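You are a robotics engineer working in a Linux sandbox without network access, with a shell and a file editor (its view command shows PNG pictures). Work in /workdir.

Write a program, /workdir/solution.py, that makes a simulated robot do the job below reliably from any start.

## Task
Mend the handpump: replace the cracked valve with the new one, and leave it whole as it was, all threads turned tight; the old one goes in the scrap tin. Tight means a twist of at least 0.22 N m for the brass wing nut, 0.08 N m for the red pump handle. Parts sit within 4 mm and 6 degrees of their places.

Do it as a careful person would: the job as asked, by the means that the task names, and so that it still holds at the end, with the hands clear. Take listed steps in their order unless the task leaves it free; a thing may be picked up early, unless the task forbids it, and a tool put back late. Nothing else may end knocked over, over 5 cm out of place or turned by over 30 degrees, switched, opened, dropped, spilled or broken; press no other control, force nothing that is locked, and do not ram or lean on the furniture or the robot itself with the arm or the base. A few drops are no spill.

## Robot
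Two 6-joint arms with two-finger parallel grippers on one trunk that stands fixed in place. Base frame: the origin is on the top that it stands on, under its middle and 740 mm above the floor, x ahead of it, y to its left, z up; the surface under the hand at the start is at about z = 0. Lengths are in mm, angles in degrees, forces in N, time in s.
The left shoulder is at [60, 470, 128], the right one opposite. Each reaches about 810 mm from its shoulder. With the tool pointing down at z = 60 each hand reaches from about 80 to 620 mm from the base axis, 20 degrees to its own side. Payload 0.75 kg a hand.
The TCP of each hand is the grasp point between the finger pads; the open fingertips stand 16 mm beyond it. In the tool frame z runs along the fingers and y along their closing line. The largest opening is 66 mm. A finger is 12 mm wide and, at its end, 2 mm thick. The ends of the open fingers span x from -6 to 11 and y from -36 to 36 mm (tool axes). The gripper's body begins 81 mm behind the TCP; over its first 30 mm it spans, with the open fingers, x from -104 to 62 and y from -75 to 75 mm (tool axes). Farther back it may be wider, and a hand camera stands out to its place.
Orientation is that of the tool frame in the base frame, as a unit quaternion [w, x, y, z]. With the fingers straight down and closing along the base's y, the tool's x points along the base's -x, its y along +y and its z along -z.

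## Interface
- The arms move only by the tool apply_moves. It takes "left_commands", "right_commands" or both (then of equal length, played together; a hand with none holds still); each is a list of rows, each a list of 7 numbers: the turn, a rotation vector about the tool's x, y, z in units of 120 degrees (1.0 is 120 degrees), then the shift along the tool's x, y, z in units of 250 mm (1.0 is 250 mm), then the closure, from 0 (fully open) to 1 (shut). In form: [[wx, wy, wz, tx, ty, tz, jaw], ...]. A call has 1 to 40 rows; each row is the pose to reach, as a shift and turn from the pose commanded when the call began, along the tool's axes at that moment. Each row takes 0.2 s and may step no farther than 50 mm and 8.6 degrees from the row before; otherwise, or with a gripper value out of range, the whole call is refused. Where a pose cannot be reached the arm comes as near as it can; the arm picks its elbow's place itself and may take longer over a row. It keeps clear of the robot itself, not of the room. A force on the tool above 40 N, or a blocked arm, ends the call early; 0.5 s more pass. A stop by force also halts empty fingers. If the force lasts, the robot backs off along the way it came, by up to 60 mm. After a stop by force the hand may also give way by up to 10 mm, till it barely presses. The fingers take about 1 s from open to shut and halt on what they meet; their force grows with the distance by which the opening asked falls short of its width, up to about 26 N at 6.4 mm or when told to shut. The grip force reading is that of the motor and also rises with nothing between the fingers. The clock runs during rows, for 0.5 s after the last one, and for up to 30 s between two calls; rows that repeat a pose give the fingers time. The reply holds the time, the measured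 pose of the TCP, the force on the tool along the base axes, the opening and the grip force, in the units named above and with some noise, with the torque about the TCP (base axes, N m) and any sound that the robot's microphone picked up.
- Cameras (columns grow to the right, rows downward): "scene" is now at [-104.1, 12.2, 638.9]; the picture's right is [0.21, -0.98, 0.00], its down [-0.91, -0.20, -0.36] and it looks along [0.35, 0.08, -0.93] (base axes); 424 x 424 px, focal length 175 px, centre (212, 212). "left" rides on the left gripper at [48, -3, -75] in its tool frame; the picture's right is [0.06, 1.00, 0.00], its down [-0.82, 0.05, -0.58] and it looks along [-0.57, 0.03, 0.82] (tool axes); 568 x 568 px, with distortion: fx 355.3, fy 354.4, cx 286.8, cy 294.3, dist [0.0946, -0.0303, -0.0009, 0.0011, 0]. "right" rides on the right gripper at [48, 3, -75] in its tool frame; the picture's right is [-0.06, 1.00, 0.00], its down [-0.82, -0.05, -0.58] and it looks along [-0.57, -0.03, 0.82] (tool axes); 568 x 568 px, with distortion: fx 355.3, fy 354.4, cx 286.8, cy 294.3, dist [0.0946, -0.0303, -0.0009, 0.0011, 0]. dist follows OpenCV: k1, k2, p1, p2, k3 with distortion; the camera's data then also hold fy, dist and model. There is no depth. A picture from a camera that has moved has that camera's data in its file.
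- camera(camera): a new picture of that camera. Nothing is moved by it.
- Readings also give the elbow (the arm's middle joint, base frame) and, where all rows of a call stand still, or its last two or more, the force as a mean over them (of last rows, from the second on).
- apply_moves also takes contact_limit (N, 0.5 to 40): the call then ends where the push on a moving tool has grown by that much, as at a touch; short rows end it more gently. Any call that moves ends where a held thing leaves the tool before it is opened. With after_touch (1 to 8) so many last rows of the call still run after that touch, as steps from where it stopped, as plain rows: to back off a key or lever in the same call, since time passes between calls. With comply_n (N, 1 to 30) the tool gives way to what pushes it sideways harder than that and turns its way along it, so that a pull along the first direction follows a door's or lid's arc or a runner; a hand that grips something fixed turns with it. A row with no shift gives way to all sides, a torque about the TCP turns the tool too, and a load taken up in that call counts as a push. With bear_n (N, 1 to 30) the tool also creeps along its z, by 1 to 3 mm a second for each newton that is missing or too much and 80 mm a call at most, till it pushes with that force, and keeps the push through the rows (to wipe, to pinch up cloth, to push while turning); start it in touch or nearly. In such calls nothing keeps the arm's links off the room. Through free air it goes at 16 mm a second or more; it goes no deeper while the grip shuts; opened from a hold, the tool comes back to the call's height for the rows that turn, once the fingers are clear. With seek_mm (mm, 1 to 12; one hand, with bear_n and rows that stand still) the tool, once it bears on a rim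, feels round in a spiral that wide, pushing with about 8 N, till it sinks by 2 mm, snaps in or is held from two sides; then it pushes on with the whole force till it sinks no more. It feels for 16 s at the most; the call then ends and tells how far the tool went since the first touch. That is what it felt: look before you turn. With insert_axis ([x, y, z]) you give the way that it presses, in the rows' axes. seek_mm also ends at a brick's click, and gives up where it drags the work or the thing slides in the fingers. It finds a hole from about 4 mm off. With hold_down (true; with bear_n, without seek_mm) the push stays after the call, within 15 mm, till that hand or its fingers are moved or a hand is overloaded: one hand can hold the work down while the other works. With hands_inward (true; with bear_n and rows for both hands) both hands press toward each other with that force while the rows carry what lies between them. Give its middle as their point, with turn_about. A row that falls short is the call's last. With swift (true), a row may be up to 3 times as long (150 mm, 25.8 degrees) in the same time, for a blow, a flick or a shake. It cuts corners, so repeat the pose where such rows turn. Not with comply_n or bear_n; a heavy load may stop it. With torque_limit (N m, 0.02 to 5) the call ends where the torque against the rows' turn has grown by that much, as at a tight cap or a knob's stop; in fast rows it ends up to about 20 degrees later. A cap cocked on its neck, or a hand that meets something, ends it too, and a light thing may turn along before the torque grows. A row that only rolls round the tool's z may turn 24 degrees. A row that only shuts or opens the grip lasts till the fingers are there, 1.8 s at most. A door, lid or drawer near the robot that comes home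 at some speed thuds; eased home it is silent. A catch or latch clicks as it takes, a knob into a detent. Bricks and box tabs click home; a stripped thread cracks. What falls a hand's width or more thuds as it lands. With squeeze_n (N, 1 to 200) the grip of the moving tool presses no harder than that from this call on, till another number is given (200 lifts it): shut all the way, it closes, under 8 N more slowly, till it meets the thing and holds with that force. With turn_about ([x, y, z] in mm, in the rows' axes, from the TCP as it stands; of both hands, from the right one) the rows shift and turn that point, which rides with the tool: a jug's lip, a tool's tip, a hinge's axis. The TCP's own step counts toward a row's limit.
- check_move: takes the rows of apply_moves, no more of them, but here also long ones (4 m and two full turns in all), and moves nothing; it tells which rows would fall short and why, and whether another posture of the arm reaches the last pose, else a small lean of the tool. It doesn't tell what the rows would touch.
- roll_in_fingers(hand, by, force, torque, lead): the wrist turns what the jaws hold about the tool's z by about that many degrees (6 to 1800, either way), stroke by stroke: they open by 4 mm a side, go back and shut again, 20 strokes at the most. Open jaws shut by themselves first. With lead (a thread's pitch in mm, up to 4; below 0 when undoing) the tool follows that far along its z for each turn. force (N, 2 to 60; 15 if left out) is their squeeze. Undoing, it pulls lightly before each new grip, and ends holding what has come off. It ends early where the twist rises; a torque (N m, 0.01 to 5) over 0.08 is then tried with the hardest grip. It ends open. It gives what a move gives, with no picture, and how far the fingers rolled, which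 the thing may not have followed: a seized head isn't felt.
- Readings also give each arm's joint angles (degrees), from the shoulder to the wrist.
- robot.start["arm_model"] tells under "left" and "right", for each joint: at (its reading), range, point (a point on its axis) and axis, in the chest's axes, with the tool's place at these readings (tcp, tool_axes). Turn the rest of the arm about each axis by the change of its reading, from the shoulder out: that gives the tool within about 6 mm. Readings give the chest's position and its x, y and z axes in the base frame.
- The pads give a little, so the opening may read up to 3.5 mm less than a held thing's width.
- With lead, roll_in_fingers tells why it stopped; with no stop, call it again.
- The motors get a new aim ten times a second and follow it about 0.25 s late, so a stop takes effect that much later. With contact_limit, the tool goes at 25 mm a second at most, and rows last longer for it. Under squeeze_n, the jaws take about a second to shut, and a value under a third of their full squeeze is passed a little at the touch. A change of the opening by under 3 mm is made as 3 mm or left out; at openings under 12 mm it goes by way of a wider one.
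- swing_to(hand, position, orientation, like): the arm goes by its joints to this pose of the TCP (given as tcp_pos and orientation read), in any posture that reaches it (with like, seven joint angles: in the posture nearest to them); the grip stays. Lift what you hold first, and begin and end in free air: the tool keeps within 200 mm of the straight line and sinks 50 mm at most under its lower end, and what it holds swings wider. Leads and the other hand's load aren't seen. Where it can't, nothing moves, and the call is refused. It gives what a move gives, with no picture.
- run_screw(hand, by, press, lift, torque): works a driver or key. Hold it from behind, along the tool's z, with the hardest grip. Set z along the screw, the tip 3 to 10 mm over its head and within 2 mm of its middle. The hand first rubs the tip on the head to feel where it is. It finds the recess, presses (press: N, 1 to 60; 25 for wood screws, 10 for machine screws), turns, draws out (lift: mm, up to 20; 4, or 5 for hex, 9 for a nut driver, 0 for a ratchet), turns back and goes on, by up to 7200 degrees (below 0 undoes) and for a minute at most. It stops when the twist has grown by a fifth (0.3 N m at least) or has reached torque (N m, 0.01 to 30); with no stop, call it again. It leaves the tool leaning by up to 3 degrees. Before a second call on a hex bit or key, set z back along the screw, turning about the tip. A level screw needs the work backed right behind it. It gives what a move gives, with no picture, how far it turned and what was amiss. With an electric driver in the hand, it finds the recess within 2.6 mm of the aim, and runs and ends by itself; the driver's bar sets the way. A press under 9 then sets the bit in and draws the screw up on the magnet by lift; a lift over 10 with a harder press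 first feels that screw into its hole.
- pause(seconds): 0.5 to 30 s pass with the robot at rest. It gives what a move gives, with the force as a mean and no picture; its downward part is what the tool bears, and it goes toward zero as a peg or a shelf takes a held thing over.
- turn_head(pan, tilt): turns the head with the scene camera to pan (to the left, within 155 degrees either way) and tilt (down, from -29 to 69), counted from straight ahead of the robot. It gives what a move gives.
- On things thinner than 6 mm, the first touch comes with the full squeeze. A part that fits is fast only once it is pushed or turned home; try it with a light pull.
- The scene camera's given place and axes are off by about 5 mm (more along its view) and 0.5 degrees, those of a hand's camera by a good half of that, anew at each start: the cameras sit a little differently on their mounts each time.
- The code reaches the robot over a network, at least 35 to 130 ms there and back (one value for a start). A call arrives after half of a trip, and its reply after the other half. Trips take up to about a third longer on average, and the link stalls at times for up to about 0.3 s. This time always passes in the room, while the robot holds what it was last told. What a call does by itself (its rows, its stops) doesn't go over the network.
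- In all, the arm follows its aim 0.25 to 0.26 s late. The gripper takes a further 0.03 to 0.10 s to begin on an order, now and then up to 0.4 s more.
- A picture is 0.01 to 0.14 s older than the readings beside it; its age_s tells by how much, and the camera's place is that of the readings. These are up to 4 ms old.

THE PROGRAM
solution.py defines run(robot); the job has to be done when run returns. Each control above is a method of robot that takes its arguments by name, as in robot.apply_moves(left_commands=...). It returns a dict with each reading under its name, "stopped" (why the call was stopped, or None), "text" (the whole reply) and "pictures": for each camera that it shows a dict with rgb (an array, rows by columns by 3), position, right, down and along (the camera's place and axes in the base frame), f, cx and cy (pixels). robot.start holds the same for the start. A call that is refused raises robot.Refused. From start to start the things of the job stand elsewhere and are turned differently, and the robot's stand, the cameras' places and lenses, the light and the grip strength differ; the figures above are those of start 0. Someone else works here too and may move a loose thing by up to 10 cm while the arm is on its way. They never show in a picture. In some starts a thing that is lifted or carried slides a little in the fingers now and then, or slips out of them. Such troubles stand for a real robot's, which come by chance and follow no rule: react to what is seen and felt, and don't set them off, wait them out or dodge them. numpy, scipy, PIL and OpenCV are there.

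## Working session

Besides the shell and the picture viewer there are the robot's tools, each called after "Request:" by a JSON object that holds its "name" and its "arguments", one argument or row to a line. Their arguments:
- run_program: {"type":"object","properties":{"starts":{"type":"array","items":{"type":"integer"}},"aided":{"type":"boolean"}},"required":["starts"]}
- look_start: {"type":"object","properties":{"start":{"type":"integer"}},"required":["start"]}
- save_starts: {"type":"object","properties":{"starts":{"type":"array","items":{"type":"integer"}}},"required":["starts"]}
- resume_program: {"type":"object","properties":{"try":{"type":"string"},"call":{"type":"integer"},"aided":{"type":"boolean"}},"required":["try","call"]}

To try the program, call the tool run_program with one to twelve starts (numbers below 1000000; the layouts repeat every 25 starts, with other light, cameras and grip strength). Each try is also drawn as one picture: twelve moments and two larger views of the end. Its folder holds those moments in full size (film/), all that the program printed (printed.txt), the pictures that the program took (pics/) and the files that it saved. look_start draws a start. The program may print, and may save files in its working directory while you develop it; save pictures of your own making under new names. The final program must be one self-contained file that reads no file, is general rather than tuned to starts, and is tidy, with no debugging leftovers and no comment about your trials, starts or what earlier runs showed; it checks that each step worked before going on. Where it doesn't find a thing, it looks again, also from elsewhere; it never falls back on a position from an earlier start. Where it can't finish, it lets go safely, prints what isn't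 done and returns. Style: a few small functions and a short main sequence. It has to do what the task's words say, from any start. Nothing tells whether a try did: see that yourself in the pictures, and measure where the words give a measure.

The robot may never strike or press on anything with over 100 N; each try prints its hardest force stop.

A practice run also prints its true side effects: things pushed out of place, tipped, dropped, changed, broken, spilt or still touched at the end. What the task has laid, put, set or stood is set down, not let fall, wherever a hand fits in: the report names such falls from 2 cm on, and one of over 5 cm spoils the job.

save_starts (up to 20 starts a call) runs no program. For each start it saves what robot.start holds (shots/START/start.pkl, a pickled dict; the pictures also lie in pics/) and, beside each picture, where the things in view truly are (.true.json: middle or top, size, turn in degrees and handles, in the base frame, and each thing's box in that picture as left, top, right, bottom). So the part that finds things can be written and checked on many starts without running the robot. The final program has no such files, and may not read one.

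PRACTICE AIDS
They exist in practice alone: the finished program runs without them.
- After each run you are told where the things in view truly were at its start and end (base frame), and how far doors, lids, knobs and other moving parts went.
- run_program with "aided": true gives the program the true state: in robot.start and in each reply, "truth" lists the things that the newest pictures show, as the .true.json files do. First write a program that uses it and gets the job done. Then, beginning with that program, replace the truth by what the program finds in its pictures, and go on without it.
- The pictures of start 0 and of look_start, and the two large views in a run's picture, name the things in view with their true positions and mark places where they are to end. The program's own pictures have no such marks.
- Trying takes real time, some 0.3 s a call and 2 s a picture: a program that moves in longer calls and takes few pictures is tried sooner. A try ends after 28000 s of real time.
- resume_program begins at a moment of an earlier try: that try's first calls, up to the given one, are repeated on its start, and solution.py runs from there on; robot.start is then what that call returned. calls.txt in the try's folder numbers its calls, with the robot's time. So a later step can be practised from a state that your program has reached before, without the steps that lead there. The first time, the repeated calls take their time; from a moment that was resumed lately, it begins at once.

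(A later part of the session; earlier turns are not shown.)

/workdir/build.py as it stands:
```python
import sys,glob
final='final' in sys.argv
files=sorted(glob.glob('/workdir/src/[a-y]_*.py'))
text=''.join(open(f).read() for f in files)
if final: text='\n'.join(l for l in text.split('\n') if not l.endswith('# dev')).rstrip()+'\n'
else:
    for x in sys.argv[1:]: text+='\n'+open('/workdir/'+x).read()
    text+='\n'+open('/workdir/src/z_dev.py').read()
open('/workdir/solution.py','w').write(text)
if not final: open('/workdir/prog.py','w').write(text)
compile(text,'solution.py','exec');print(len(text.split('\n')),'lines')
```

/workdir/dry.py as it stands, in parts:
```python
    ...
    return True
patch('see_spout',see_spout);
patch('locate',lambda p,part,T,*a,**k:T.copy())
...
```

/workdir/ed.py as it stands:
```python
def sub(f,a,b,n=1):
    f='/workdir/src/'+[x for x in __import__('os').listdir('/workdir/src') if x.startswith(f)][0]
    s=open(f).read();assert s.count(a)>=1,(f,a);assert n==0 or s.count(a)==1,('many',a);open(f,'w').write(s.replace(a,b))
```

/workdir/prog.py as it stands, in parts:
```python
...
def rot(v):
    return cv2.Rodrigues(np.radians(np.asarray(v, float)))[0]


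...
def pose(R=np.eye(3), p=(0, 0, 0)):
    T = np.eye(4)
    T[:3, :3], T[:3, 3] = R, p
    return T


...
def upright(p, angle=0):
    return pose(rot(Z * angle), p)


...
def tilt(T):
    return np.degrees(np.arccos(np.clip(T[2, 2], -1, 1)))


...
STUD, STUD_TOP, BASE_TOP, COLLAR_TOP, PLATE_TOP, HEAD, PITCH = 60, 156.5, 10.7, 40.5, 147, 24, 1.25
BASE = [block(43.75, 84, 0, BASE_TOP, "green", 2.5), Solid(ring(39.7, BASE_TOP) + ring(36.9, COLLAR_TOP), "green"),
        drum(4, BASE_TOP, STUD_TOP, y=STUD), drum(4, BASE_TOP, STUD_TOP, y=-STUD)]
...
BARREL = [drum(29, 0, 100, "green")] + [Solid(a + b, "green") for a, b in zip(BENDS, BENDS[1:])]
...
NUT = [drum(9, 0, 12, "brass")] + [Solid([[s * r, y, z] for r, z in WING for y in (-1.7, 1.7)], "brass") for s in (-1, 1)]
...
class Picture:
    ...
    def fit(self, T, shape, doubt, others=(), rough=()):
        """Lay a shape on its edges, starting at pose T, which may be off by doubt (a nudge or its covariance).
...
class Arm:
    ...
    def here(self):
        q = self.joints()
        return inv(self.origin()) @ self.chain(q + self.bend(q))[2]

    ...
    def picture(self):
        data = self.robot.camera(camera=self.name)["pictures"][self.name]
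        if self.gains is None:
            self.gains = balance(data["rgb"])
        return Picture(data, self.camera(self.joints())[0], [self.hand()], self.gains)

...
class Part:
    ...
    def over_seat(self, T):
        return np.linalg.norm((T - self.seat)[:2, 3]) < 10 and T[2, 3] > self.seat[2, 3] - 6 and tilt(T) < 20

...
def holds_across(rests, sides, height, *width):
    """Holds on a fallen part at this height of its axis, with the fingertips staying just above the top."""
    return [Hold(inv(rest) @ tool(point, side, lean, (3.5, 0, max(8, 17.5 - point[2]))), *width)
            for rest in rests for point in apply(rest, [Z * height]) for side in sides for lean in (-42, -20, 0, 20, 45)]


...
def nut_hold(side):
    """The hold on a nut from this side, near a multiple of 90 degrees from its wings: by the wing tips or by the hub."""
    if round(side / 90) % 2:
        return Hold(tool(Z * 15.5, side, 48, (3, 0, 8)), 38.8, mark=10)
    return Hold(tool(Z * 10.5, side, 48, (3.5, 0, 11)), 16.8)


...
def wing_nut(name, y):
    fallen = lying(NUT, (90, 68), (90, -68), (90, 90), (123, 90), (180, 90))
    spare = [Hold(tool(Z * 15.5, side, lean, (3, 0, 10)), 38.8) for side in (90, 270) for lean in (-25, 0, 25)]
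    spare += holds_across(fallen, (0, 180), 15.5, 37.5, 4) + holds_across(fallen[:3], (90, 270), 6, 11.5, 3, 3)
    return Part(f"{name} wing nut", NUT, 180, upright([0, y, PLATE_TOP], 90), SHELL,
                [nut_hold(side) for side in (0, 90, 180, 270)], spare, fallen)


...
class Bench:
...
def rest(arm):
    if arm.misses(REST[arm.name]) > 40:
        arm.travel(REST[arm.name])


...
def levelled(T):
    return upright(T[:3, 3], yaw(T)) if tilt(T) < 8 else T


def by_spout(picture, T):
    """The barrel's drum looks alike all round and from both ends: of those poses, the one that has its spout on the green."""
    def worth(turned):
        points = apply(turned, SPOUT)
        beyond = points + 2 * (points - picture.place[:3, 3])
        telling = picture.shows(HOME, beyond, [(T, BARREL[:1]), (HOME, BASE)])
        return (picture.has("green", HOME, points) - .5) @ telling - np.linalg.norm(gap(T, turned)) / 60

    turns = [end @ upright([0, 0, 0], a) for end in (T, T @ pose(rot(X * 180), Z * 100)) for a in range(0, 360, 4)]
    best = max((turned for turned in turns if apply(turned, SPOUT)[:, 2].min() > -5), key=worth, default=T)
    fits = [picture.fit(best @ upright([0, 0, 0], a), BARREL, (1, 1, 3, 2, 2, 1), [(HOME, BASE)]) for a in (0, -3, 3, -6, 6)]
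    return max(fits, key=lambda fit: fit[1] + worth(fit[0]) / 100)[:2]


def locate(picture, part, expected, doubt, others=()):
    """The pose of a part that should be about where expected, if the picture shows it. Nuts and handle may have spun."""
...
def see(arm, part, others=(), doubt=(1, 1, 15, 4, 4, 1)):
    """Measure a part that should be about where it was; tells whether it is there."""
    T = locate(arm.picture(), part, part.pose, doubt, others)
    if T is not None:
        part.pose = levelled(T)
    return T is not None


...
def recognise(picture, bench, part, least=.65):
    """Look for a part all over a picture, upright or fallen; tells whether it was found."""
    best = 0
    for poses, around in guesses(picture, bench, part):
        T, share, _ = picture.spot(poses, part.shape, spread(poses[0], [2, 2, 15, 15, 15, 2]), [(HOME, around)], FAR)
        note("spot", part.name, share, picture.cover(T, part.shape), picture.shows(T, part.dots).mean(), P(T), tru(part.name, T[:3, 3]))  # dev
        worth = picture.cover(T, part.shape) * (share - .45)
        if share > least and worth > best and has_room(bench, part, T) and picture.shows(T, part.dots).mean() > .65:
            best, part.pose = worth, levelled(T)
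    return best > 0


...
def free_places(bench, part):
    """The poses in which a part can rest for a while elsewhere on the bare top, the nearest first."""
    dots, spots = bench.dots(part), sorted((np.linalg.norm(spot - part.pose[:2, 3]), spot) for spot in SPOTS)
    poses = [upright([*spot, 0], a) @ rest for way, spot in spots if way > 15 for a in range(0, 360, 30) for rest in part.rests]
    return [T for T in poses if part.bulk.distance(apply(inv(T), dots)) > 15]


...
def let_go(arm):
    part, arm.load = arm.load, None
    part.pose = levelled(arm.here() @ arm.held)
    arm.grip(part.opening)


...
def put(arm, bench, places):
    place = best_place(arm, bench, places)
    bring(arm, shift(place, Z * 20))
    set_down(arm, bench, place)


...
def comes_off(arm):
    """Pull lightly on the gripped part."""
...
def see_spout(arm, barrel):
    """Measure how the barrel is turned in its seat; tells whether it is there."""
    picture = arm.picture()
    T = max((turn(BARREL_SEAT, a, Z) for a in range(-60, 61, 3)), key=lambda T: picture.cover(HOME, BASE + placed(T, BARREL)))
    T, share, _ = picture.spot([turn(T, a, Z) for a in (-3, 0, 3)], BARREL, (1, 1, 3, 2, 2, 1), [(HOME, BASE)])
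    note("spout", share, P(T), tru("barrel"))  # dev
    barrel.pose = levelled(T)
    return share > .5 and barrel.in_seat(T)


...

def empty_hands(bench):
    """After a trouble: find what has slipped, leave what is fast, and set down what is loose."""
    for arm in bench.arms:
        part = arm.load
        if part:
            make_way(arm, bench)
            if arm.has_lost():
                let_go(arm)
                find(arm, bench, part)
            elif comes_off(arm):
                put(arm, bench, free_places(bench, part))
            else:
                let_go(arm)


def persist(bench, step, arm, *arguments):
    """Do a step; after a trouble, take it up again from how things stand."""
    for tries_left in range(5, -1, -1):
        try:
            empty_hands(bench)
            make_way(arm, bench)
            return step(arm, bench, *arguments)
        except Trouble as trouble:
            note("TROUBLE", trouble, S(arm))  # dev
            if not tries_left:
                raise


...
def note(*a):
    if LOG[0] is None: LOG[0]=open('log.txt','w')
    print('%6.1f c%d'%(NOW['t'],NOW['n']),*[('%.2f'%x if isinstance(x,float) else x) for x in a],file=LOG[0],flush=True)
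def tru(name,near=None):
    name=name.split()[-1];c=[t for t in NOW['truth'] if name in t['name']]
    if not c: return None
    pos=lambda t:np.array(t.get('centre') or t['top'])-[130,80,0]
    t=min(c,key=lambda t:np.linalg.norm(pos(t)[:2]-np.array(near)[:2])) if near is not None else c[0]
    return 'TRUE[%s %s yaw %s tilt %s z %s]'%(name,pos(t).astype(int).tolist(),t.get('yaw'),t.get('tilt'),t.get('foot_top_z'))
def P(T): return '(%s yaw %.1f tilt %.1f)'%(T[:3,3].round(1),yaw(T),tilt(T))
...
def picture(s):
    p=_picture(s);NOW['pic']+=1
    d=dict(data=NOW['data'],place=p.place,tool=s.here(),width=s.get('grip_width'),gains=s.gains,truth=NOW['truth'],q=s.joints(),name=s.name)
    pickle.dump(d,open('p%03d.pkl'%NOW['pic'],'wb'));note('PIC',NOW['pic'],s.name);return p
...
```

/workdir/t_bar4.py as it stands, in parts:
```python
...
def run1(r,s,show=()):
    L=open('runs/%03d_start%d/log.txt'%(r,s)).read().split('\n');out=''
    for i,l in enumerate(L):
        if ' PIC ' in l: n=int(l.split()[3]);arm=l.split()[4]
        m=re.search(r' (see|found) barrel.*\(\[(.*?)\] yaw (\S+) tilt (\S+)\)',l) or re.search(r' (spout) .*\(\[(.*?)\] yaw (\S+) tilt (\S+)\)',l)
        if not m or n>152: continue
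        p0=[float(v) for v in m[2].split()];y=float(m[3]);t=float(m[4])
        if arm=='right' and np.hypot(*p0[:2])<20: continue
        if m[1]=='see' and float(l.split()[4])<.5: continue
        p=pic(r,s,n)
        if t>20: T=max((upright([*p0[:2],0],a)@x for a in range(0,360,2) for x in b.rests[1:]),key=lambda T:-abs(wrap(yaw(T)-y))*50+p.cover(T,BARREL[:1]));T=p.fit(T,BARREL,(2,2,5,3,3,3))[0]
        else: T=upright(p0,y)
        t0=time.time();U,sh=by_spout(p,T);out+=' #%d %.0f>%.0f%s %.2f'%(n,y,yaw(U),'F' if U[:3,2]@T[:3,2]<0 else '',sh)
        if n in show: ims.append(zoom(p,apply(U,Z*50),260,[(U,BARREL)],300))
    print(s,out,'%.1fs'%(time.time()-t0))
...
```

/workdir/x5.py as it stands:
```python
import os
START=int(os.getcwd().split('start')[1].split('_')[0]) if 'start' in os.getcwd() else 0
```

```bash
cd /workdir && cat src/d_arm.py src/b_shapes.py src/z_dev.py
```

```text
# ---------------------------------------------------------------- the arm

HIGH = 262  # the height at which a hand clears the whole pump


class Arm:
    """One arm, in the pump's frame. Its readings are off, so it learns their error from pictures of the pump."""

    JOINTS = [0, 1, 3, 4, 5, 6]
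    DOUBT = np.array([[.01, .3, .3, 2.3, 1.5, 2],        # joint offsets
                      [.001, .03, .08, .25, .25, .001],  # joint flex for each N m
                      [.25, .25, .25, 2.5, 2.5, 2.5],    # the camera on its mount
                      [.3, .3, 10, 30, 30, 1.5]])        # the pump on the top
    SAG = np.array([0, .35, .7, .5, .1, 0])              # degrees by which a joint trails its command, at first guess
    SOFT = np.array([0, -.11, -.2, -.6, -.6, 0])         # degrees that a joint gives way for each N m
    WAIST, STRAIGHT, REACH = 75.5, 12, 592               # the limits of the first joint, the elbow and the reach
    LEAST, MOST = np.array([[-60, -100, 20, -150, 14, -168], [74.5, 65, 172, 150, 123, 168]])  # angles that work well
    NOISE = carry(upright(Z * 110)) @ np.diag([.01, .01, .01, .05, .05, .05]) @ carry(upright(Z * 110)).T
    reply = None  # the newest readings, of both arms

    def __init__(self, robot, name):
        self.robot, self.name, Arm.reply = robot, name, robot.start
        model, camera = robot.start["arm_model"][name], robot.start["pictures"][name]
        chest = np.array(robot.start["chest position"])
        self.at, self.point, self.axis = (np.array(model[k], float)[self.JOINTS] for k in ("at", "point", "axis"))
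        self.point += chest
        self.axis /= np.linalg.norm(self.axis, axis=1)[:, None]
        self.rest = frame(model["tool_axes"], model["tcp"] + chest)
        self.mount = inv(self.read()) @ frame([camera[k] for k in ("right", "down", "along")], camera["position"])
        self.load, self.held, self.narrowest = None, None, 0
        self.pump, self.error, self.sightings, self.gains = HOME, np.zeros((4, 6)), [], None
        self.covariance = np.diag(self.DOUBT.ravel() ** 2)
        self.command, self.jaw, self.sag, self.way = self.read(), 0., self.SAG, np.zeros(6)

    def get(self, reading):
        return self.reply[f"{self.name}_{reading}"]

    def read(self):
        w, *v = self.get("orientation")
        angle = 2 * np.degrees(np.arctan2(np.linalg.norm(v), w))
        return pose(rot(np.array(v) / np.linalg.norm(v) * angle), self.get("tcp_pos"))

    def joints(self):
        return self.solve(self.read(), np.array(self.get("joint angles"))[self.JOINTS])

    def chain(self, q):
        """Each joint's axis and place, and the tool's pose, in the base frame."""
        T, axes, points = HOME, [], []
        for point, axis, angle in zip(self.point, self.axis, q - self.at):
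            R = rot(axis * angle)
            T = T @ pose(R, point - R @ point)
            axes.append(T[:3, :3] @ axis)
            points.append(apply(T, point))
        return np.array(axes), np.array(points), T @ self.rest

    def solve(self, goal, q):
        for _ in range(40):
            axes, points, T = self.chain(q)
            miss = np.r_[3 * rotvec(goal[:3, :3] @ T[:3, :3].T), goal[:3, 3] - T[:3, 3]]
            if np.abs(miss).max() < .01:
                break
            J = np.c_[3 * axes, np.radians(np.cross(axes, T[:3, 3] - points))].T
            step = np.linalg.solve(J.T @ J + 1e-3 * np.eye(6), J.T @ miss)
            q = q + step / max(1, np.abs(step).max() / 20)
            q[2] = max(q[2], self.STRAIGHT)
        return q

    def weight(self, q):
        """Rough torque of the arm's own weight on each joint, N m."""
        axes, points, T = self.chain(q)
        masses = (.8, points[1:3].mean(0), 1), (.7, points[3], 2), (.3, points[4], 4), (.8, apply(T, [-10, 0, -110]), 5)
        return sum((np.cross(c - points, -9.81e-3 * m * Z) * axes).sum(1) * (np.arange(6) <= j) for m, c, j in masses)

    def bend(self, q):
        return self.error[0] + self.error[1] * self.weight(q)

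    def origin(self):
        return self.pump @ nudge(self.error[3])

    def here(self):
        q = self.joints()
        return inv(self.origin()) @ self.chain(q + self.bend(q))[2]

    def aim(self, goal, q):
        """Joint readings at which the tool truly stands at goal."""
        true = self.solve(self.origin() @ goal, q)
        return true - self.bend(true - self.bend(true))

    def camera(self, q):
        """The camera's pose at joint readings q, and how each error moves what it sees."""
        axes, points, T = self.chain(q + self.bend(q))
        place = inv(self.origin()) @ T @ self.mount @ nudge(self.error[2])
        twists = carry(inv(self.origin())) @ np.c_[axes, np.radians(np.cross(points, axes))].T
        return place, np.c_[twists, twists * self.weight(q), carry(place), -np.eye(6)]

    def hand(self):
        return self.here(), fingers(self.get("grip_width"))

    def picture(self):
        data = self.robot.camera(camera=self.name)["pictures"][self.name]
        if self.gains is None:
            self.gains = balance(data["rgb"])
        return Picture(data, self.camera(self.joints())[0], [self.hand()], self.gains)

    def learn(self, picture, shape, others=()):
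        """Correct the arm's error by a picture, just taken, of pump parts that are in their places."""
        J = self.camera(self.joints())[1]
        T, share, doubt = picture.spot([HOME], shape, J @ self.covariance @ J.T + 16 * self.NOISE, others, FAR)
        note("learn", self.name, share, gap(upright(Z * 110), T @ upright(Z * 110)))  # dev
        if share > .65:
            self.correct(picture, T, HOME, doubt)
        return share > .65

    def correct(self, picture, seen, true, doubt):
        """Take in that the picture shows a thing at the pose seen which truly is at true, give or take doubt."""
        q, doubt = self.joints(), carry(true) @ doubt @ carry(true).T + self.NOISE
        self.sightings.append((q, inv(picture.place) @ seen @ inv(true), np.linalg.inv(doubt)))
        for _ in range(3):
            H = np.diag(self.DOUBT.ravel() ** -2)
            slope = H @ self.error.ravel()
            for readings, pump, trust in self.sightings:
                place, J = self.camera(readings)
                H, slope = H + J.T @ trust @ J, slope + J.T @ trust @ gap(HOME, place @ pump)
            self.error = self.error - np.linalg.solve(H, slope).reshape(4, 6)
        self.covariance = np.linalg.inv(H)
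        picture.place, picture.in_front = self.camera(q)[0], [self.hand()]

    def rows(self, poses):
        return {self.name + "_commands": [[*map(float, gap(self.command, T) / np.repeat([120, 250], 3)), self.jaw] for T in poses]}

    def send(self, poses, **options):
        """Command these poses, one a row; tells why the call ended early, if it did."""
        for i in range(0, len(poses), 40):
            part = poses[i:i + 40]
            Arm.reply = self.robot.apply_moves(**self.rows(part), **options)
            self.command = part[-1]
            why = self.reply["stopped"] or next((key for key in self.reply if "out of reach" in key), None)
            if why:
                note("STOP", why[:110], S(self), tru(self.load.name, self.here()[:3, 3]) if self.load else "")  # dev
                self.command = self.read()
                return why

    def has_lost(self):
        return self.load and self.get("grip_width") < self.narrowest

    def lead(self, q):
        """The command that brings the joints to q, against their sag and their friction."""
        weight = self.weight(q)
        led = q + self.sag + self.SOFT * weight + self.way * [.3, .09 * max(weight[1], 2), .45, .2, .12, .3]
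        led[0] = min(led[0], self.WAIST + 1)
        return self.chain(led)[2]

    def follow(self, path, **options):
        """Go through the true poses of path; tells why that ended early, if it did."""
        q, poses = self.joints(), [self.command]
        for T in path:
            last, q = q, self.aim(T, q)
            self.way = np.where(np.abs(q - last) > .06, np.sign(q - last), self.way)
            poses += between(poses[-1], self.lead(q), 45, 8.5)
        why = self.send(poses[1:], **options)
        if self.has_lost():
            raise Slipped(f"the {self.load.name} slipped from the {self.name} hand")
        if why and ("force on the tool" in why or "blocked" in why):
            self.give_way()
        if why and "left the tool" in why and len(path) > 1:
            passed = np.argmin([np.linalg.norm(gap(self.here(), T)) for T in path[:-1]])
            return self.follow(path[passed + 1:], **options)
        return why

    def give_way(self):
        """Forget the sag, since what was taken for it may have been a push, and give up the move."""
        self.sag = self.SAG
        raise Trouble(f"the {self.name} hand met something")

    def move(self, *goals, mm=30, deg=7):
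        path = [self.here()]
        for goal in goals:
            path += between(path[-1], goal, mm, deg)
        self.follow(path[1:])

    def misses(self, goal):
        return np.linalg.norm(gap(goal, self.here()).reshape(2, 3), axis=1).max()

    def settle(self, goal, within=1.3, tries=5):
        """Learn the sag here, in free air, till the tool stands at goal."""
        for i in range(tries):
            if np.linalg.norm(self.get("force")) > 20:
                self.give_way()
            q = self.joints()
            if self.misses(goal) > 22:  # more than sag: a stop has left the command elsewhere than was thought
                self.sag = self.SAG
                self.command = self.lead(q)
            else:
                self.sag = np.clip(self.sag + (self.aim(goal, q) - q) * (.6 if i else .9), -4, 4)
            if self.misses(goal) < within:
                break
            self.follow([goal])

    def grip(self, width):
        self.jaw = float(np.clip(1 - width / 66, 0, 1))
        self.send([self.command])
        return self.get("grip_width")

    def wrist(self, T):
        """Where the wrist stands from the shoulder with the tool at T."""
        return apply(self.origin() @ T, apply(inv(self.rest), self.point[4])) - self.point[1]

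    def posture(self, T):
        return self.aim(T, np.array([50., -10, 110, 0, 70, -70]))

    def reaches(self, T):
        """Whether T suits the joints. The roll keeps to half a turn, so that the short way to a pose is always open."""
        wrist = self.wrist(T)
        if abs(wrap(yaw(T) + 120 * np.sign(self.point[0, 1]))) > 91 or wrist[0] < 0 or np.linalg.norm(wrist) > self.REACH + 10:
            return False
        q = self.posture(T)
        return np.all((self.LEAST < q) & (q < self.MOST))

    def may_go(self, T):
        """Whether the robot itself finds the way down to T clear of its body."""
        poses = [self.chain(self.aim(G, self.joints()))[2] for G in (self.over(T, HIGH), T)]
        return self.reaches(T) and "every row is in reach" in self.robot.check_move(**self.rows(poses))["text"]

    def over(self, T, height):
        """T raised toward height, as far as the arm reaches."""
        x, y, z = self.wrist(T)
        return shift(T, Z * max(min(height - T[2, 3], np.sqrt(max(self.REACH ** 2 - x * x - y * y, 0)) - z), 0))

    def rise(self, height=HIGH):
        top = self.over(self.here(), height)
        if top[2, 3] > self.here()[2, 3] + 5:
            self.move(top, mm=9 if self.load else 15)

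    def travel(self, goal, height=HIGH):
        """Go up to height, across, and down to goal."""
        path = [self.over(T, height) for T in between(self.here(), goal, 20 if self.load else 30, 7)]
        self.rise(height)
        self.follow(path)
        if path[-1][2, 3] > goal[2, 3] + 100 or self.misses(path[-1]) > 18:
            self.settle(path[-1], 3, 2)
        if path[-1][2, 3] > goal[2, 3]:
            self.move(goal, mm=20)
        if self.misses(goal) > 35:
            raise Trouble(f"the {self.name} arm was held up")

    def view(self, target, side, lean, distance):
        """The tool pose at which the camera has target in the middle of its picture."""
        return tool(target, side, lean, apply(self.mount, Z * distance))

    def look(self, *view):
        self.move(self.view(*view))
        return self.picture()


# ---------------------------------------------------------------- shapes

class Solid:
    """A convex body: its faces, and its edges with the two faces that meet at each."""

    def __init__(self, points, colour=""):
        hull = ConvexHull(points)
        self.points, self.colour = hull.points[hull.vertices], colour
        self.planes = np.unique(hull.equations.round(4), axis=0)
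        i, k = np.nonzero(hull.neighbors > np.arange(len(hull.neighbors))[:, None])
        faces = hull.equations[np.c_[i, hull.neighbors[i, k]]]
        ends = hull.points[hull.simplices[i[:, None], (k[:, None] + [1, 2]) % 3]]
        flatness = (faces[:, 0, :3] * faces[:, 1, :3]).sum(1)
        edge = flatness < .9999
        self.ends, self.faces, self.sharp = ends[edge], faces[edge], flatness[edge] < .5
        self.dots = np.vstack([np.linspace(a, b, 2 + int(np.linalg.norm(b - a) / 8)) for a, b in self.ends])

    def distance(self, points):
        return (points @ self.planes[:, :3].T + self.planes[:, 3]).max(1).min()

    def hides(self, eye, points):
        height, rate = self.planes @ np.r_[eye, 1] + .3, (points - eye) @ self.planes[:, :3].T
        meet = -height / np.where(rate == 0, 1e-9, rate)
        enter, leave = np.where(rate < 0, meet, 0).max(1), np.where(rate < 0, 1, meet).min(1)
        return np.maximum(enter, 0) < np.minimum(leave, 1)


def ring(r, z, x=0, y=0, slant=0, n=40):
    return [[x, y, z] + rot(Y * slant) @ heading(360 * i / n) * r for i in range(n)]


def drum(r, low, high, colour="", y=0):
    return Solid([p for z in (low, high) for p in ring(r, z, y=y, n=40 if r > 12 else 24)], colour)


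def block(x, y, low, high, colour="", r=0.):
    """A box of half sizes x and y, its edges rounded by r."""
    ball = np.array([rot(Z * a) @ rot(-Y * b) @ X for a in (0, 30, 60, 90) for b in (0, 30, 60, 90)])
    corner = [x - r, y - r, (high - low) / 2 - r] + r * ball
    return Solid(np.vstack([corner * [i, j, k] for i in (-1, 1) for j in (-1, 1) for k in (-1, 1)])
                 + Z * (low + high) / 2, colour)


def placed(T, shape):
    return [Solid(apply(T, solid.points), solid.colour) for solid in shape]


def box(xs, ys, zs):
    return Solid([[x, y, z] for x in xs for y in ys for z in zs])


@lru_cache
def fingers(width):
    sections = ((18, (-3.5, 10.5), (-.5, 4)), (-48, (-26, 26), (4, 27)))
    return [Solid([[x, s * (width / 2 + y), z] for z, xs, ys in sections for x in xs for y in ys]) for s in (-1, 1)]


HAND = [box((-22, 22), (-75, 75), (-105, -74)), box((35, 62), (-20, 20), (-100, -73)),
        box((-104, -40), (-35, 35), (-150, -93)), box((-35, 35), (-27, 27), (-240, -105))]

# Each part has its origin under its middle. The pump's frame has the studs along y and x away from the robot.
STUD, STUD_TOP, BASE_TOP, COLLAR_TOP, PLATE_TOP, HEAD, PITCH = 60, 156.5, 10.7, 40.5, 147, 24, 1.25
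BASE = [block(43.75, 84, 0, BASE_TOP, "green", 2.5), Solid(ring(39.7, BASE_TOP) + ring(36.9, COLLAR_TOP), "green"),
        drum(4, BASE_TOP, STUD_TOP, y=STUD), drum(4, BASE_TOP, STUD_TOP, y=-STUD)]
BENDS = [ring(10.6, z, x, slant=a, n=16) for x, z, a in
         ((-27, 75.2, 90), (-47.6, 75.2, 90), (-59.2, 72.3, 47), (-70.6, 56, 34))]
BARREL = [drum(29, 0, 100, "green")] + [Solid(a + b, "green") for a, b in zip(BENDS, BENDS[1:])]
SPOUT = np.vstack([np.linspace(a, b, 4)[:, ::2] * .7 + .3 * np.linspace(a, b, 4).mean(1, keepdims=True)
                   for a, b in zip(BENDS, BENDS[1:])]).reshape(-1, 3)  # points inside it
PLATE = [block(29, 75, 0, 12, "steel")]
HOLES = [drum(5, 11.9, 12, y=y) for y in (STUD, -STUD)]
PISTON = [drum(5, HEAD + 12, 150), drum(9, 150, 163, "red"), block(9, 36, 162.5, 177, "red", 4)]
WING = (8.5, 1.3), (12.3, 1.3), (19.5, 12.3), (19.6, 20.3), (17.4, 22.5), (13.3, 21.9), (8.5, 11.7)
NUT = [drum(9, 0, 12, "brass")] + [Solid([[s * r, y, z] for r, z in WING for y in (-1.7, 1.7)], "brass") for s in (-1, 1)]
KNOB = ring(10.8, 5.2) + ring(10.8, 20.2) + ring(10, 21)
VALVE, OLD_VALVE = [drum(27.8, .9, 5.2, "orange"), Solid(KNOB, "brass")], [drum(27.8, .9, 5.2), Solid(KNOB, "patina")]
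TIN = [Solid([p for x in (-48, 48) for y in (-48, 48) for z in (29.5, 30) for p in ring(12, z, x, y, n=16)], "steel")]
LEAFLET = [Solid([[x, y, z] for x, z in ((-96, 0), (50, 265), (96, 0)) for y in (-210, 210)])]
VALVE_SEAT, BARREL_SEAT, PLATE_SEAT, PISTON_SEAT = (upright(Z * z) for z in (30, 35, 135, 51))
BODY = BASE + placed(BARREL_SEAT, BARREL[:1])
SHELL = BODY + placed(PLATE_SEAT, [Solid(PLATE[0].points)])
PUMP = SHELL + placed(PISTON_SEAT, PISTON) + [drum(9, PLATE_TOP, PLATE_TOP + 12, "brass", y) for y in (STUD, -STUD)]

ROBOT = [drum(52, 0, 45), drum(32, 45, 400),
         *placed(upright([60, 0, 0]), [drum(r, 0, high, y=y) for r, high in ((105, 14), (66, 110)) for y in (470, -470)])]

# ---------------------------------------------------------------- dev harness
import pickle,time,traceback
np.set_printoptions(precision=2,suppress=True,linewidth=200)
LOG=[None];NOW={'t':0,'n':0,'truth':[],'pic':0}
def note(*a):
    if LOG[0] is None: LOG[0]=open('log.txt','w')
    print('%6.1f c%d'%(NOW['t'],NOW['n']),*[('%.2f'%x if isinstance(x,float) else x) for x in a],file=LOG[0],flush=True)
def tru(name,near=None):
    name=name.split()[-1];c=[t for t in NOW['truth'] if name in t['name']]
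    if not c: return None
    pos=lambda t:np.array(t.get('centre') or t['top'])-[130,80,0]
    t=min(c,key=lambda t:np.linalg.norm(pos(t)[:2]-np.array(near)[:2])) if near is not None else c[0]
    return 'TRUE[%s %s yaw %s tilt %s z %s]'%(name,pos(t).astype(int).tolist(),t.get('yaw'),t.get('tilt'),t.get('foot_top_z'))
def P(T): return '(%s yaw %.1f tilt %.1f)'%(T[:3,3].round(1),yaw(T),tilt(T))
def H(T):
    z=-T[:3,2];return 'p%s side %.0f lean %.0f'%(T[:3,3].round(1),np.degrees(np.arctan2(z[1],z[0])),np.degrees(np.arccos(z[2])))
def S(A):
    T=A.here();z=-T[:3,2]
    return 'p%s side %.0f lean %.0f F%s M%s w%s/%s'%(T[:3,3].round(1),np.degrees(np.arctan2(z[1],z[0])),np.degrees(np.arccos(z[2])),A.get('force'),A.get('torque'),A.get('grip_width'),A.get('gripper_force'))
class Proxy:
    def __init__(s,robot): s.r=robot;s.start=robot.start;s.Refused=robot.Refused
    def __getattr__(s,name):
        def call(**k):
            r=getattr(s.r,name)(**k);NOW['n']+=1;NOW['t']=r.get('t',NOW['t']);NOW['truth']=r.get('truth') or NOW['truth']
            for key in r:
                if 'sound' in key or 'heard' in key: note('SOUND',key,r[key])
            if NOW['t']>3400: raise TimeoutError('dev time cap')
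            if name=='camera': NOW['data']=r['pictures'][k['camera']]
            return r
        return call
_picture=Arm.picture
def picture(s):
    p=_picture(s);NOW['pic']+=1
    d=dict(data=NOW['data'],place=p.place,tool=s.here(),width=s.get('grip_width'),gains=s.gains,truth=NOW['truth'],q=s.joints(),name=s.name)
    pickle.dump(d,open('p%03d.pkl'%NOW['pic'],'wb'));note('PIC',NOW['pic'],s.name);return p
Arm.picture=picture
_follow=Arm.follow;PATHS=[]
def follow(s,path,*a,**k):
    r=_follow(s,path,*a,**k);PATHS.append((s.name,NOW['n'],s.get('grip_width'),np.array(path),s.here(),s.joints(),s.get('force'),s.solve(s.command,s.joints()),s.way.copy(),s.weight(s.joints()),r));return r
Arm.follow=follow
def _module():
    import sys,types
    if __name__!='prog':
        m=types.ModuleType('prog');m.__dict__.update(globals());sys.modules['prog']=m
        for c in(Arm,Part,Bench,Solid,Picture,Hold): c.__module__='prog'
Arm.__getstate__=lambda a:{k:v for k,v in a.__dict__.items() if k!='robot'}
def checkpoint(tag,*state):
    note('CHECKPOINT',tag);_module()
    try: pickle.dump(PATHS,open("paths.pk","wb"));pickle.dump(state,open('ck_%s.pk'%tag,'wb'))
    except Exception: note(traceback.format_exc())
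def restore(robot,run,start,tag):
    _module();out=pickle.load(open('/workdir/runs/%03d_start%d/ck_%s.pk'%(run,start,tag),'rb'))
    left,right,old=out;bench=old
    for a in(left,right): a.robot=robot
    Arm.reply=robot.start if robot else pickle.load(open('/workdir/shots/0/start.pkl','rb'))
    return left,right,bench
_run=run
def run(robot):
    t0=time.time()
    try: _run(Proxy(robot))
    except Exception: note(traceback.format_exc());print(traceback.format_exc().strip().split('\n')[-1][:150])
    pickle.dump(PATHS,open('paths.pk','wb'));note('END real',time.time()-t0);print('t',NOW['t'])
```

```bash
cd /workdir && cat > e1.py <<'EOF'
from ed import sub
sub('f', '''    turns = [end @ upright([0, 0, 0], a) for end in (T, T @ pose(rot(X * 180), Z * 100)) for a in range(0, 360, 4)]
''', '''    ends = [T] if tilt(T) < 20 else [T, T @ pose(rot(X * 180), Z * 100)]
    turns = [end @ upright([0, 0, 0], a) for end in ends for a in range(0, 360, 4)]
''')
sub('f', '''    return max(fits, key=lambda fit: fit[1] + worth(fit[0]) / 100)[:2]
''', '''    return max(fits, key=lambda fit: fit[1] + worth(fit[0]) / 100)[0]


def resting(picture, part, T):
    """The pose in which a part rests that the picture shows at T."""
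    if part.shape is BARREL and not part.over_seat(T):
        T = by_spout(picture, T)
        note("by_spout", P(T), tru("barrel"))  # dev
    return levelled(T)
''')
sub('f', '''    T = locate(arm.picture(), part, part.pose, doubt, others)
    if T is not None:
        part.pose = levelled(T)
''', '''    picture = arm.picture()
    T = locate(picture, part, part.pose, doubt, others)
    if T is not None:
        part.pose = resting(picture, part, T)
''')
sub('f', '''            best, part.pose = worth, levelled(T)
''', '''            best, part.pose = worth, resting(picture, part, T)
''')
sub('e', '''    spare += holds_across(fallen, (0, 180), 15.5, 37.5, 4)''', '''    spare += [nut_hold(side) for side in (15, -15, 195, 165)]
    spare += holds_across(fallen, (0, 180), 15.5, 37.5, 4)''')
sub('i', '''            elif comes_off(arm):
''', '''            elif part.around is BASE or comes_off(arm):
''')
sub('i', "for tries_left in range(5, -1, -1):", "for tries_left in range(8, -1, -1):")
EOF
python3 e1.py && python3 build.py x5.py && sed -i 's/U,sh=by_spout(p,T);/U=by_spout(p,T);sh=0;/; s/ %.2f'"'"'%(n,y,yaw(U),'"'"'F'"'"' if U\[:3,2\]@T\[:3,2\]<0 else '"''"',sh)/'"'"'%(n,y,yaw(U),"F" if U[:3,2]@T[:3,2]<0 else "")/' t_bar4.py && sed -i "s/^patch('see_spout',see_spout);/patch('see_spout',see_spout);patch('by_spout',lambda p,T:T)/" dry.py && (timeout 500 python3 t_bar4.py | cut -c1-220 & AT="-107,167" timeout 500 python3 t_plan.py nutL 1 14 > v/tp1.txt 2>&1; wait; cat v/tp1.txt)
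```

```text
1560 lines
68  #102 0>0 #103 -35>-35 #116 170>-8F #117 172>-9F #118 60>37 #119 64>-117 #126 52>172 #127 57>-144 #128 54>-102 #129 45>-103 #130 54>-103 #131 53>-103 #132 52>-100 #133 45>-103 #134 41>51 #135 0>23 #136 1>32 #143 54>-1
65  #107 0>0 #108 -34>-34 #119 -34>-34 #121 88>-32 #122 85>-33 #123 30>-87 #124 30>-79 #129 -104>-104 #130 -104>-105 #131 84>103 #132 84>103 #136 9>9 #137 9>9 #138 2>1 #139 2>2 #146 1>1 0.3s
71  #102 0>0 #103 -34>-34 #114 -34>-34 #115 95>95 #116 96>96 #117 104>104 #118 103>103 #119 96>89 #120 89>89 #127 1>1 0.2s
66  #94 0>3 #95 -34>-34 #109 -34>-34 #115 2>1 0.2s
67  #105 0>0 #106 -32>-33 #124 -33>-33 #131 0>-0 0.1s
69  #113 0>0 #114 -34>-34 #134 -34>-34 #139 0>0 0.2s
70  #97 0>0 #98 -33>-33 #109 -33>-33 #114 1>1 0.2s
72  #96 -0>0 #97 -34>-34 #108 -34>-34 #113 1>1 0.2s
73  #96 0>7 #97 -34>-34 #110 -34>-34 #117 1>1 0.1s
75  #99 0>0 #100 -32>-32 #114 -32>-32 #119 2>2 0.1s
88  #101 0>0 #102 -34>-34 #117 -34>-34 #124 1>1 0.2s
61  #97 0>5 #98 -34>-34 #109 -34>-34 0.1s
62  #95 0>3 #96 -34>-34 #108 -34>-34 #120 14>14 0.1s
64  #101 0>0 #102 -35>-35 #113 -35>-35 0.1s
53  #97 0>5 #98 -34>-34 #111 -34>-34 0.2s
58  #100 -0>-0 #101 -33>-33 #112 -33>-33 0.1s
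59  #98 -0>3 #99 -34>-34 #112 -33>-33 0.1s
55  #99 -0>4 #100 -34>-34 #109 -34>-34 0.1s
56  #99 0>0 #100 -34>-34 #108 -34>-34 0.1s
57  #100 0>0 #101 -33>-33 #110 -33>-33 0.1s
31  #104 0>0 #105 -34>-34 #117 -35>-35 0.1s
32  #102 0>0 #103 -34>-34 #118 -34>-34 0.2s
33  #103 0>0 #104 -34>-34 #119 -34>-34 0.1s
36  #103 0>0 #104 -34>-34 #115 -34>-34 0.1s
39  #105 0>0 #106 -33>-33 #118 -33>-33 0.1s
40  #99 0>0 #100 -34>-34 #111 -35>-35 0.1s
41  #105 0>0 #106 -32>-32 #117 -32>-31 0.1s
43  #96 0>0 #97 -34>-34 #108 -34>-34 0.1s
44  #100 0>0 #101 -35>-35 #112 -35>-35 0.3s
70  #97 0>0 #98 -33>-33 #109 -33>-33 #114 1>1 0.2s
11 [-107  167] t0  ok 0s l!:11(22 48)
12 [-107  167] t0  ok 0s l!:21(18 48)
2 [-107  167] t0  ok 7s l!:-4(-5 48)
0 [-107  167] t0  ok 0s l!:4(15 48)
23 [-107  167] t0  ok 0s l!:17(42 48)
6 [-107  167] t0  ok 0s l!:12(-15 48)
9 [-107  167] t0  ok 0s l!:3(4 48)
1 [-107  167] t0  ok 0s l!:16(52 48)
6 [-107  167] t0  ok 0s l!:20(50 48)
17 [-107  167] t0  ok 6s l!:-1(-29 48)
23 [-107  167] t0  ok 6s l>:-0(29 48) @-40,220 t0(-8 48) l!:10(-30 48)
20 [-107  167] t0  ok 5s l!:-1(27 48)
11 [-107  167] t0  ok 0s l!:8(-26 48)
4 [-107  167] t0  ok 0s l!:11(-28 48)
l close_on/close_on/fol left wing nut | new valve -2 s2 [-101, 166, 20] 
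l close_on/close_on/fol left wing nut | bases 1 s1 [-103, 172, 20] 
l pick_up/travel/fol left wing nut | studs 2 s17 [-102, 164, 50] 
l close_on/close_on/fol left wing nut | studs 2 s17 [-102, 164, 35] 
```

```bash
cd /workdir && ./lg 37 74 "take|place|TROUBLE|GAVE|found|CHECK|see left" 170 | tail -32; ./lg 37 65 "take|place|TROUBLE|GAVE|found|CHECK|see barrel|line_up|insert|spout" 170 7 8 | tail -50
```

```text
899.5 c672 place piston 12.00 ([270. -380. 0.] yaw 0.1 t0.0) p[270.7 -383.3 174.9] side -65 lean 55
924.0 c691 CHECKPOINT 3
927.8 c694 take barrel left 10.05 0 p[-0.2 -0.3 134.7] side 55 lean 21
937.0 c702 place barrel 12.00 ([45. -150. 0.] yaw -35.1 t0.0) p[45.2 -149.9 99.1] side 20 lean 21
958.9 c723 CHECKPOINT 4
958.9 c724 take cracked valve left 5.03 0 p[1.9 0. 55.4] side -0 lean 27
970.7 c734 place cracked valve 12.00 ([195. -158. 0.] yaw 145.4 t0.0) p[194.8 -157.8 24.5] side 145 lean 27
992.3 c748 CHECKPOINT 5
999.5 c751 take cracked valve right 18.33 0 p[200.6 -160. 24.4] side -34 lean 42
1013.8 c763 place cracked valve 12.00 ([-82.4 -297.8 4. ] yaw 149.6 t0.0) p[-78.6 -299.8 28. ] side -30 lean 42
1038.8 c781 CHECKPOINT 6
1045.9 c784 take new valve left 21.56 0 p[-11.3 194.6 25.6] side 100 lean 27
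1078.6 c809 CHECKPOINT 7
1078.6 c810 take barrel left 20.26 0 p[46.5 -155. 99.8] side 21 lean 21
1190.4 c932 CHECKPOINT 8
1195.7 c935 take piston right 17.97 0 p[272.3 -379.2 174.2] side -65 lean 55
1269.0 c1007 CHECKPOINT 9
1289.3 c1024 CHECKPOINT 10
1387.8 c1034 found left nut ([-107.5 168.1 -0. ] yaw 55.9 t0.0) None
1387.8 c1034 TROUBLE no hand can get at the left nut p[41.6 229.5 258.2] side -179 lean 4 F[1.3, -0.8, 2.2] w59.7/0.0
1387.8 c1041 found left nut ([-107.3 166.1 -0. ] yaw 57.0 t0.0) None
1387.8 c1041 TROUBLE no hand can get at the left nut p[41.6 229.5 258.2] side -179 lean 4 F[1.3, -0.8, 2.2] w59.7/0.0
1387.8 c1048 found left nut ([-107.3 166.2 -0. ] yaw 55.7 t0.0) None
1387.8 c1048 TROUBLE no hand can get at the left nut p[41.6 229.5 258.2] side -179 lean 4 F[1.3, -0.8, 2.2] w59.7/0.0
1387.8 c1055 found left nut ([-107.2 166.3 -0. ] yaw 55.8 t0.0) None
1387.8 c1055 TROUBLE no hand can get at the left nut p[41.6 229.5 258.2] side -179 lean 4 F[1.3, -0.8, 2.2] w59.7/0.0
1387.8 c1062 found left nut ([-107.2 166.3 -0. ] yaw 56.0 t0.0) None
1387.8 c1062 TROUBLE no hand can get at the left nut p[41.6 229.5 258.2] side -179 lean 4 F[1.3, -0.8, 2.2] w59.7/0.0
1387.8 c1069 found left nut ([-107.4 166.3 -0. ] yaw 57.3 t0.0) None
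1387.8 c1069 TROUBLE no hand can get at the left nut p[41.6 229.5 258.2] side -179 lean 4 F[1.3, -0.8, 2.2] w59.7/0.0
1387.8 c1069 GAVE UP Traceback (most recent call last):
take(arm, bench, nut)
1059.5 c775 CHECKPOINT 7
1059.5 c776 take barrel left 20.23 0 p[41.8 -153.1 99.8] side 21 lean 21
1067.3 c781 see barrel 0.79 [-0.14 -0.01 -0.13 -0.61 0.45 -0.25] ([41.9 -152.2 -0.1] yaw -34.4 t0.1) None
1074.4 c787 TROUBLE the barrel slipped from the left hand p[42.3 -152.6 143.1] side 20 lean 21 F[0.4, -0.3, 0.4] M[0.0, 0.03, -0.01] w0.0/24.0
1082.2 c793 found barrel ([43.4 -151.2 0. ] yaw 87.5 t0.0) None
1082.2 c794 take barrel left 8.16 28 p[43.1 -151.3 99.7] side 28 lean 21
1093.2 c799 see barrel 0.59 [0.03 0.22 -2.98 1.41 -0.89 -0.26] ([44.4 -149.8 -0.2] yaw 84.6 t0.2) None
1097.6 c804 place barrel 12.00 ([140. -40. 0.] yaw 30.0 t0.0) p[140.8 -40.5 99.1] side -30 lean 21
1115.9 c822 see barrel 0.74 [0.14 0.04 -0.05 0.02 0.69 -0.39] ([140.1 -39.9 -0.4] yaw 29.9 t0.1) None
1122.0 c826 take barrel left 19.84 0 p[140. -40.3 99.3] side 85 lean 21
1128.7 c831 see barrel 0.65 [-0.22 0.08 0.58 0.25 -1.29 0.26] ([140.9 -40.9 -0.1] yaw 30.5 t0.2) None
1153.0 c848 see barrel 0.50 [-1.72 -2.12 -0.01 -2.5 -0.94 -5.18] ([-2.2 -2.3 52.2] yaw 0.1 t3.0) None
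1153.0 c848 TROUBLE the barrel cannot be seen in the hand p[-0.2 -1.4 156.3] side 55 lean 21 F[-0.9, -0.6, 9.1] M[0.08, 0.1, 0.02] w55.8/28.1
1164.3 c855 take barrel left 20.87 0 p[2.9 -1.7 156.9] side 55 lean 21
1169.8 c860 see barrel 0.14 [0.37 0.35 -1.02 2.24 -0.24 -0.48] ([5.3 -1.6 56.7] yaw -0.8 t0.5) None
1182.3 c868 found barrel ([189.9 -176.9 29. ] yaw -104.5 t90.4) None
1182.3 c869 take barrel left 6.89 31 p[203.3 -129.5 36.9] side 74 lean 45
1196.0 c874 see barrel 0.77 [0.13 0.59 0.42 -1.73 0.55 0.39] ([191.7 -177. 29.1] yaw -104.1 t90.3) None
1200.8 c879 place barrel 12.00 ([215. -130. 0.] yaw 90.0 t0.0) p[209. -128.3 49.6] side 165 lean 45
1226.7 c899 see barrel 0.74 [0.25 0.02 -6.4 -3.27 -5.19 -0.14] ([224.9 -136.2 -0.1] yaw 83.8 t0.3) None
1235.0 c903 take barrel left 19.60 0 p[225.2 -136.4 99.6] side 139 lean 21
1241.5 c907 see barrel 0.62 [-0.28 0.37 0.74 -0.63 -0.46 0.41] ([225.2 -136.8 0.3] yaw 84.5 t0.5) None
1261.7 c919 see barrel 0.36 [-0.58 -0.18 0. 0.1 -6.32 0.37] ([0.9 -6.9 56.1] yaw 0.3 t0.7) None
1261.7 c919 TROUBLE the barrel cannot be seen in the hand p[-0.6 -1.4 155. ] side 56 lean 21 F[1.4, -2.5, -4.2] M[-0.08, -0.04, -0.02] w56.1/28.6
1271.4 c924 place barrel 12.00 ([195. -158. 0.] yaw -0.0 t0.0) p[194.1 -158.7 99.3] side 55 lean 21
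1292.9 c940 see barrel 0.11 [-0.1 -0.08 -7.21 -3.31 2.17 -0.03] ([192.7 -156.5 -0. ] yaw -7.4 t0.1) None
1297.8 c944 found barrel ([207.3 -146.6 -0.5] yaw 9.2 t0.0) None
1297.8 c945 take barrel left 18.93 0 p[207.1 -147. 99.2] side 64 lean 21
1304.8 c950 see barrel 0.72 [-0.35 -0.05 -0.09 1.71 1.89 0.58] ([208.7 -144.5 0.1] yaw 9.1 t0.4) None
1312.6 c957 TROUBLE the left hand met something p[176.5 -122.3 110.9] side 34 lean 18 F[-1.5, 1.3, -5.3] M[-0.05, -0.06, 0.01] w57.3/32.6
1314.7 c960 place barrel 12.00 ([215. -130. 0.] yaw -0.0 t0.0) p[215.5 -129.8 98.2] side 54 lean 21
1327.2 c971 see barrel 0.73 [-0.32 0.03 1.58 0.72 3.79 -0.11] ([215.8 -129.4 -0.1] yaw 1.6 t0.3) None
1327.2 c972 take barrel left 18.76 0 p[215.6 -129.7 99.6] side 57 lean 21
1329.4 c975 see barrel 0.75 [-0.26 -0.06 -0.09 0.33 0.17 0. ] ([216.2 -129.2 -0.1] yaw 1.5 t0.3) None
1348.7 c989 see barrel 0.81 [-0.18 -0.69 -0. 1.17 0.72 0.53] ([0.4 -0.7 56.1] yaw -0.1 t0.6) None
1348.7 c989 line_up [-0.22 -0.6 -0.06 0.42 -0.71 12.61]
1356.0 c999 see barrel 0.83 [-0.02 0.09 0. 0.02 -0.49 0.81] ([0.7 -1.7 45. ] yaw 0.2 t0.4) None
1356.0 c999 line_up [-0.37 -0.19 0.19 0.74 -1.65 1.51]
1363.1 c1009 see barrel 0.83 [-0.17 -0.04 0. 0.59 -0.07 -0.55] ([0.9 0.9 43. ] yaw -0.1 t0.2) None
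1363.1 c1009 line_up [0.04 -0.19 -0.14 0.85 0.86 -0.54]
1364.0 c1011 see barrel 0.87 [0.02 -0.05 0. -0.02 -0. 0.01] ([0.5 0.3 43.5] yaw 0.1 t0.1) None
1364.0 c1011 line_up [0.03 -0.11 0.1 0.5 0.31 -0.03]
1369.4 c1019 see barrel 0.81 [0.3 -0.22 0.29 0.17 0.5 0.1 ] ([0.4 -2.8 35.6] yaw 0.5 t0.3) None
1369.4 c1019 insert barrel (0, 0) ([0.2 -3.3 35.5] yaw 0.2 t0.6) None
1370.5 c1021 see barrel 0.80 [-0.51 -0.16 0.37 -0.12 1.12 -0. ] ([0.1 -2.2 35.5] yaw 0.6 t0.5) None
1371.9 c1023 spout 0.72 ([-0. -2.1 35.1] yaw 1.3 t0.0) None
```

```bash
cd /workdir && cat > e2.py <<'EOF'
from ed import sub
sub('i', '''def empty_hands(bench):
    """After a trouble: find what has slipped, leave what is fast, and set down what is loose."""
''', '''def stays(arm):
    """Whether the held part would stay without the hand: down in its seat, or on its thread."""
    part, T = arm.load, arm.here() @ arm.held
    if part.shape is NUT:
        return part.over_seat(T) and T[2, 3] < STUD_TOP + 2 and not comes_off(arm)
    return part.over_seat(T) and T[2, 3] < part.seat[2, 3] + 5


def empty_hands(bench):
    """After a trouble: find what has slipped, leave what stays by itself, and set down the rest."""
''')
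sub('i', '''            elif part.around is BASE or comes_off(arm):
                put(arm, bench, free_places(bench, part))
            else:
                let_go(arm)
''', '''            elif stays(arm):
                let_go(arm)
            else:
                put(arm, bench, free_places(bench, part))
''')
EOF
python3 e2.py && python3 build.py x5.py; ls runs/037_start74 | grep -v pkl | head -30; head -c 900 runs/037_start74/calls.txt; ls runs/037_start74/pics | head -5; cat runs/037_start74/pics/$(ls runs/037_start74/pics | grep json | sed -n 5p) | head -c 600; cat build.py; df -h /workdir | tail -1; for s in 65 66 67 68 69 70 71 72 73 74 75 88; do tail -1 runs/037_start$s/log.txt; done
```

```text
1568 lines
calls.txt
ck_0.pk
ck_1.pk
ck_10.pk
ck_2.pk
ck_3.pk
ck_4.pk
ck_5.pk
ck_6.pk
ck_7.pk
ck_8.pk
ck_9.pk
film
film.png
log.txt
paths.pk
pics
printed.txt
solution.py
1 4.4 s apply_moves
2 4.5 s camera
3 6.2 s apply_moves
4 6.3 s camera
5 8.8 s apply_moves
6 8.8 s camera
7 10.4 s apply_moves
8 10.5 s camera
9 12.3 s apply_moves
10 12.4 s camera
11 13.8 s apply_moves
12 13.9 s camera
13 16.5 s apply_moves
14 16.6 s camera
15 18.5 s apply_moves
16 18.6 s camera
17 20.5 s apply_moves
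18 23.1 s apply_moves
19 23.9 s apply_moves
20 23.9 s camera
21 26.0 s apply_moves
22 26.1 s camera
23 28.1 s apply_moves
24 28.9 s apply_moves
25 29.0 s camera
26 30.9 s apply_moves
27 31.0 s camera
28 33.9 s apply_moves
29 34.7 s apply_moves
30 34.8 s camera
31 35.7 s apply_moves
32 39.5 s apply_moves
33 40.3 s apply_moves
34 40.6 s camera
35 41.7 s apply_moves
36 44.3 s apply_moves
37 48.5 s apply_moves
38 48.6 s camera
39 50.8 s apply_moves
40 50.9 s camera
41 52.5 s apply_moves
42 52.6 s camera
43 54.4 s apply_moves
44 54.5 s camera
45 56.6 s apply_moves
46 56.7 s camer000_left.json
000_left.png
000_right.json
000_right.png
000_scene.json
{"position": [283.3, 271.4, 339.5], "right": [0.765, -0.644, -0.0044], "down": [-0.4454, -0.5339, 0.7187], "along": [-0.4653, -0.5478, -0.6953], "f": 355.3, "cx": 286.8, "cy": 294.3, "fy": 354.4, "dist": [0.0946, -0.0303, -0.0009, 0.0011, 0], "model": "radial", "age_s": 0.093}import sys,glob
final='final' in sys.argv
files=sorted(glob.glob('/workdir/src/[a-y]_*.py'))
text=''.join(open(f).read() for f in files)
if final: text='\n'.join(l for l in text.split('\n') if not l.endswith('# dev')).rstrip()+'\n'
else:
    for x in sys.argv[1:]: text+='\n'+open('/workdir/'+x).read()
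    text+='\n'+open('/workdir/src/z_dev.py').read()
open('/workdir/solution.py','w').write(text)
if not final: open('/workdir/prog.py','w').write(text)
compile(text,'solution.py','exec');print(len(text.split('\n')),'lines')
/dev/vda        252G   23G   59G  28% /
2521.3 c2078 END real 4363.42
2153.2 c1697 END real 3759.06
2298.7 c1760 END real 3792.09
2047.3 c1539 END real 3335.99
2422.5 c1889 END real 4059.16
2171.2 c1767 END real 3905.14
2459.2 c1913 END real 4104.33
2086.0 c1682 END real 3519.09
2271.4 c1795 END real 4008.29
1858.7 c1070 END real 3228.54
2157.8 c1725 END real 3660.99
2301.2 c1846 END real 4090.07
```

```bash
cd /workdir && V=. LIM=0 ./dr "13" "10" | tail -20
```

```text
13 left nut 12 @0,135,20 48; right nut 12 @300,-250,-90 48; take piston right 12 0 -65 55; piston 12 @270,-380,-65 55; barrel 12 @45,-150,20 21; old 12 @195,-158,135 27; take old right 18 0 -35 42; old 12 @-95,-298,10 42; take new left -11 72 -5 39; new 12 @80,120,55 39; take new left 20 0 90 27; take piston right 18 0 -65 55; r
10 left nut 12 @0,165,60 48; right nut 12 @300,-250,-90 48; take piston right 12 0 -65 55; piston 12 @270,-380,-65 55; barrel 12 @45,-150,20 21; old 12 @195,-158,135 27; take old right 18 0 -25 42; old 9 @-85,-236,-20 42; take new left 6 0 60 27; take piston right 18 0 -65 55; rows 3566
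```

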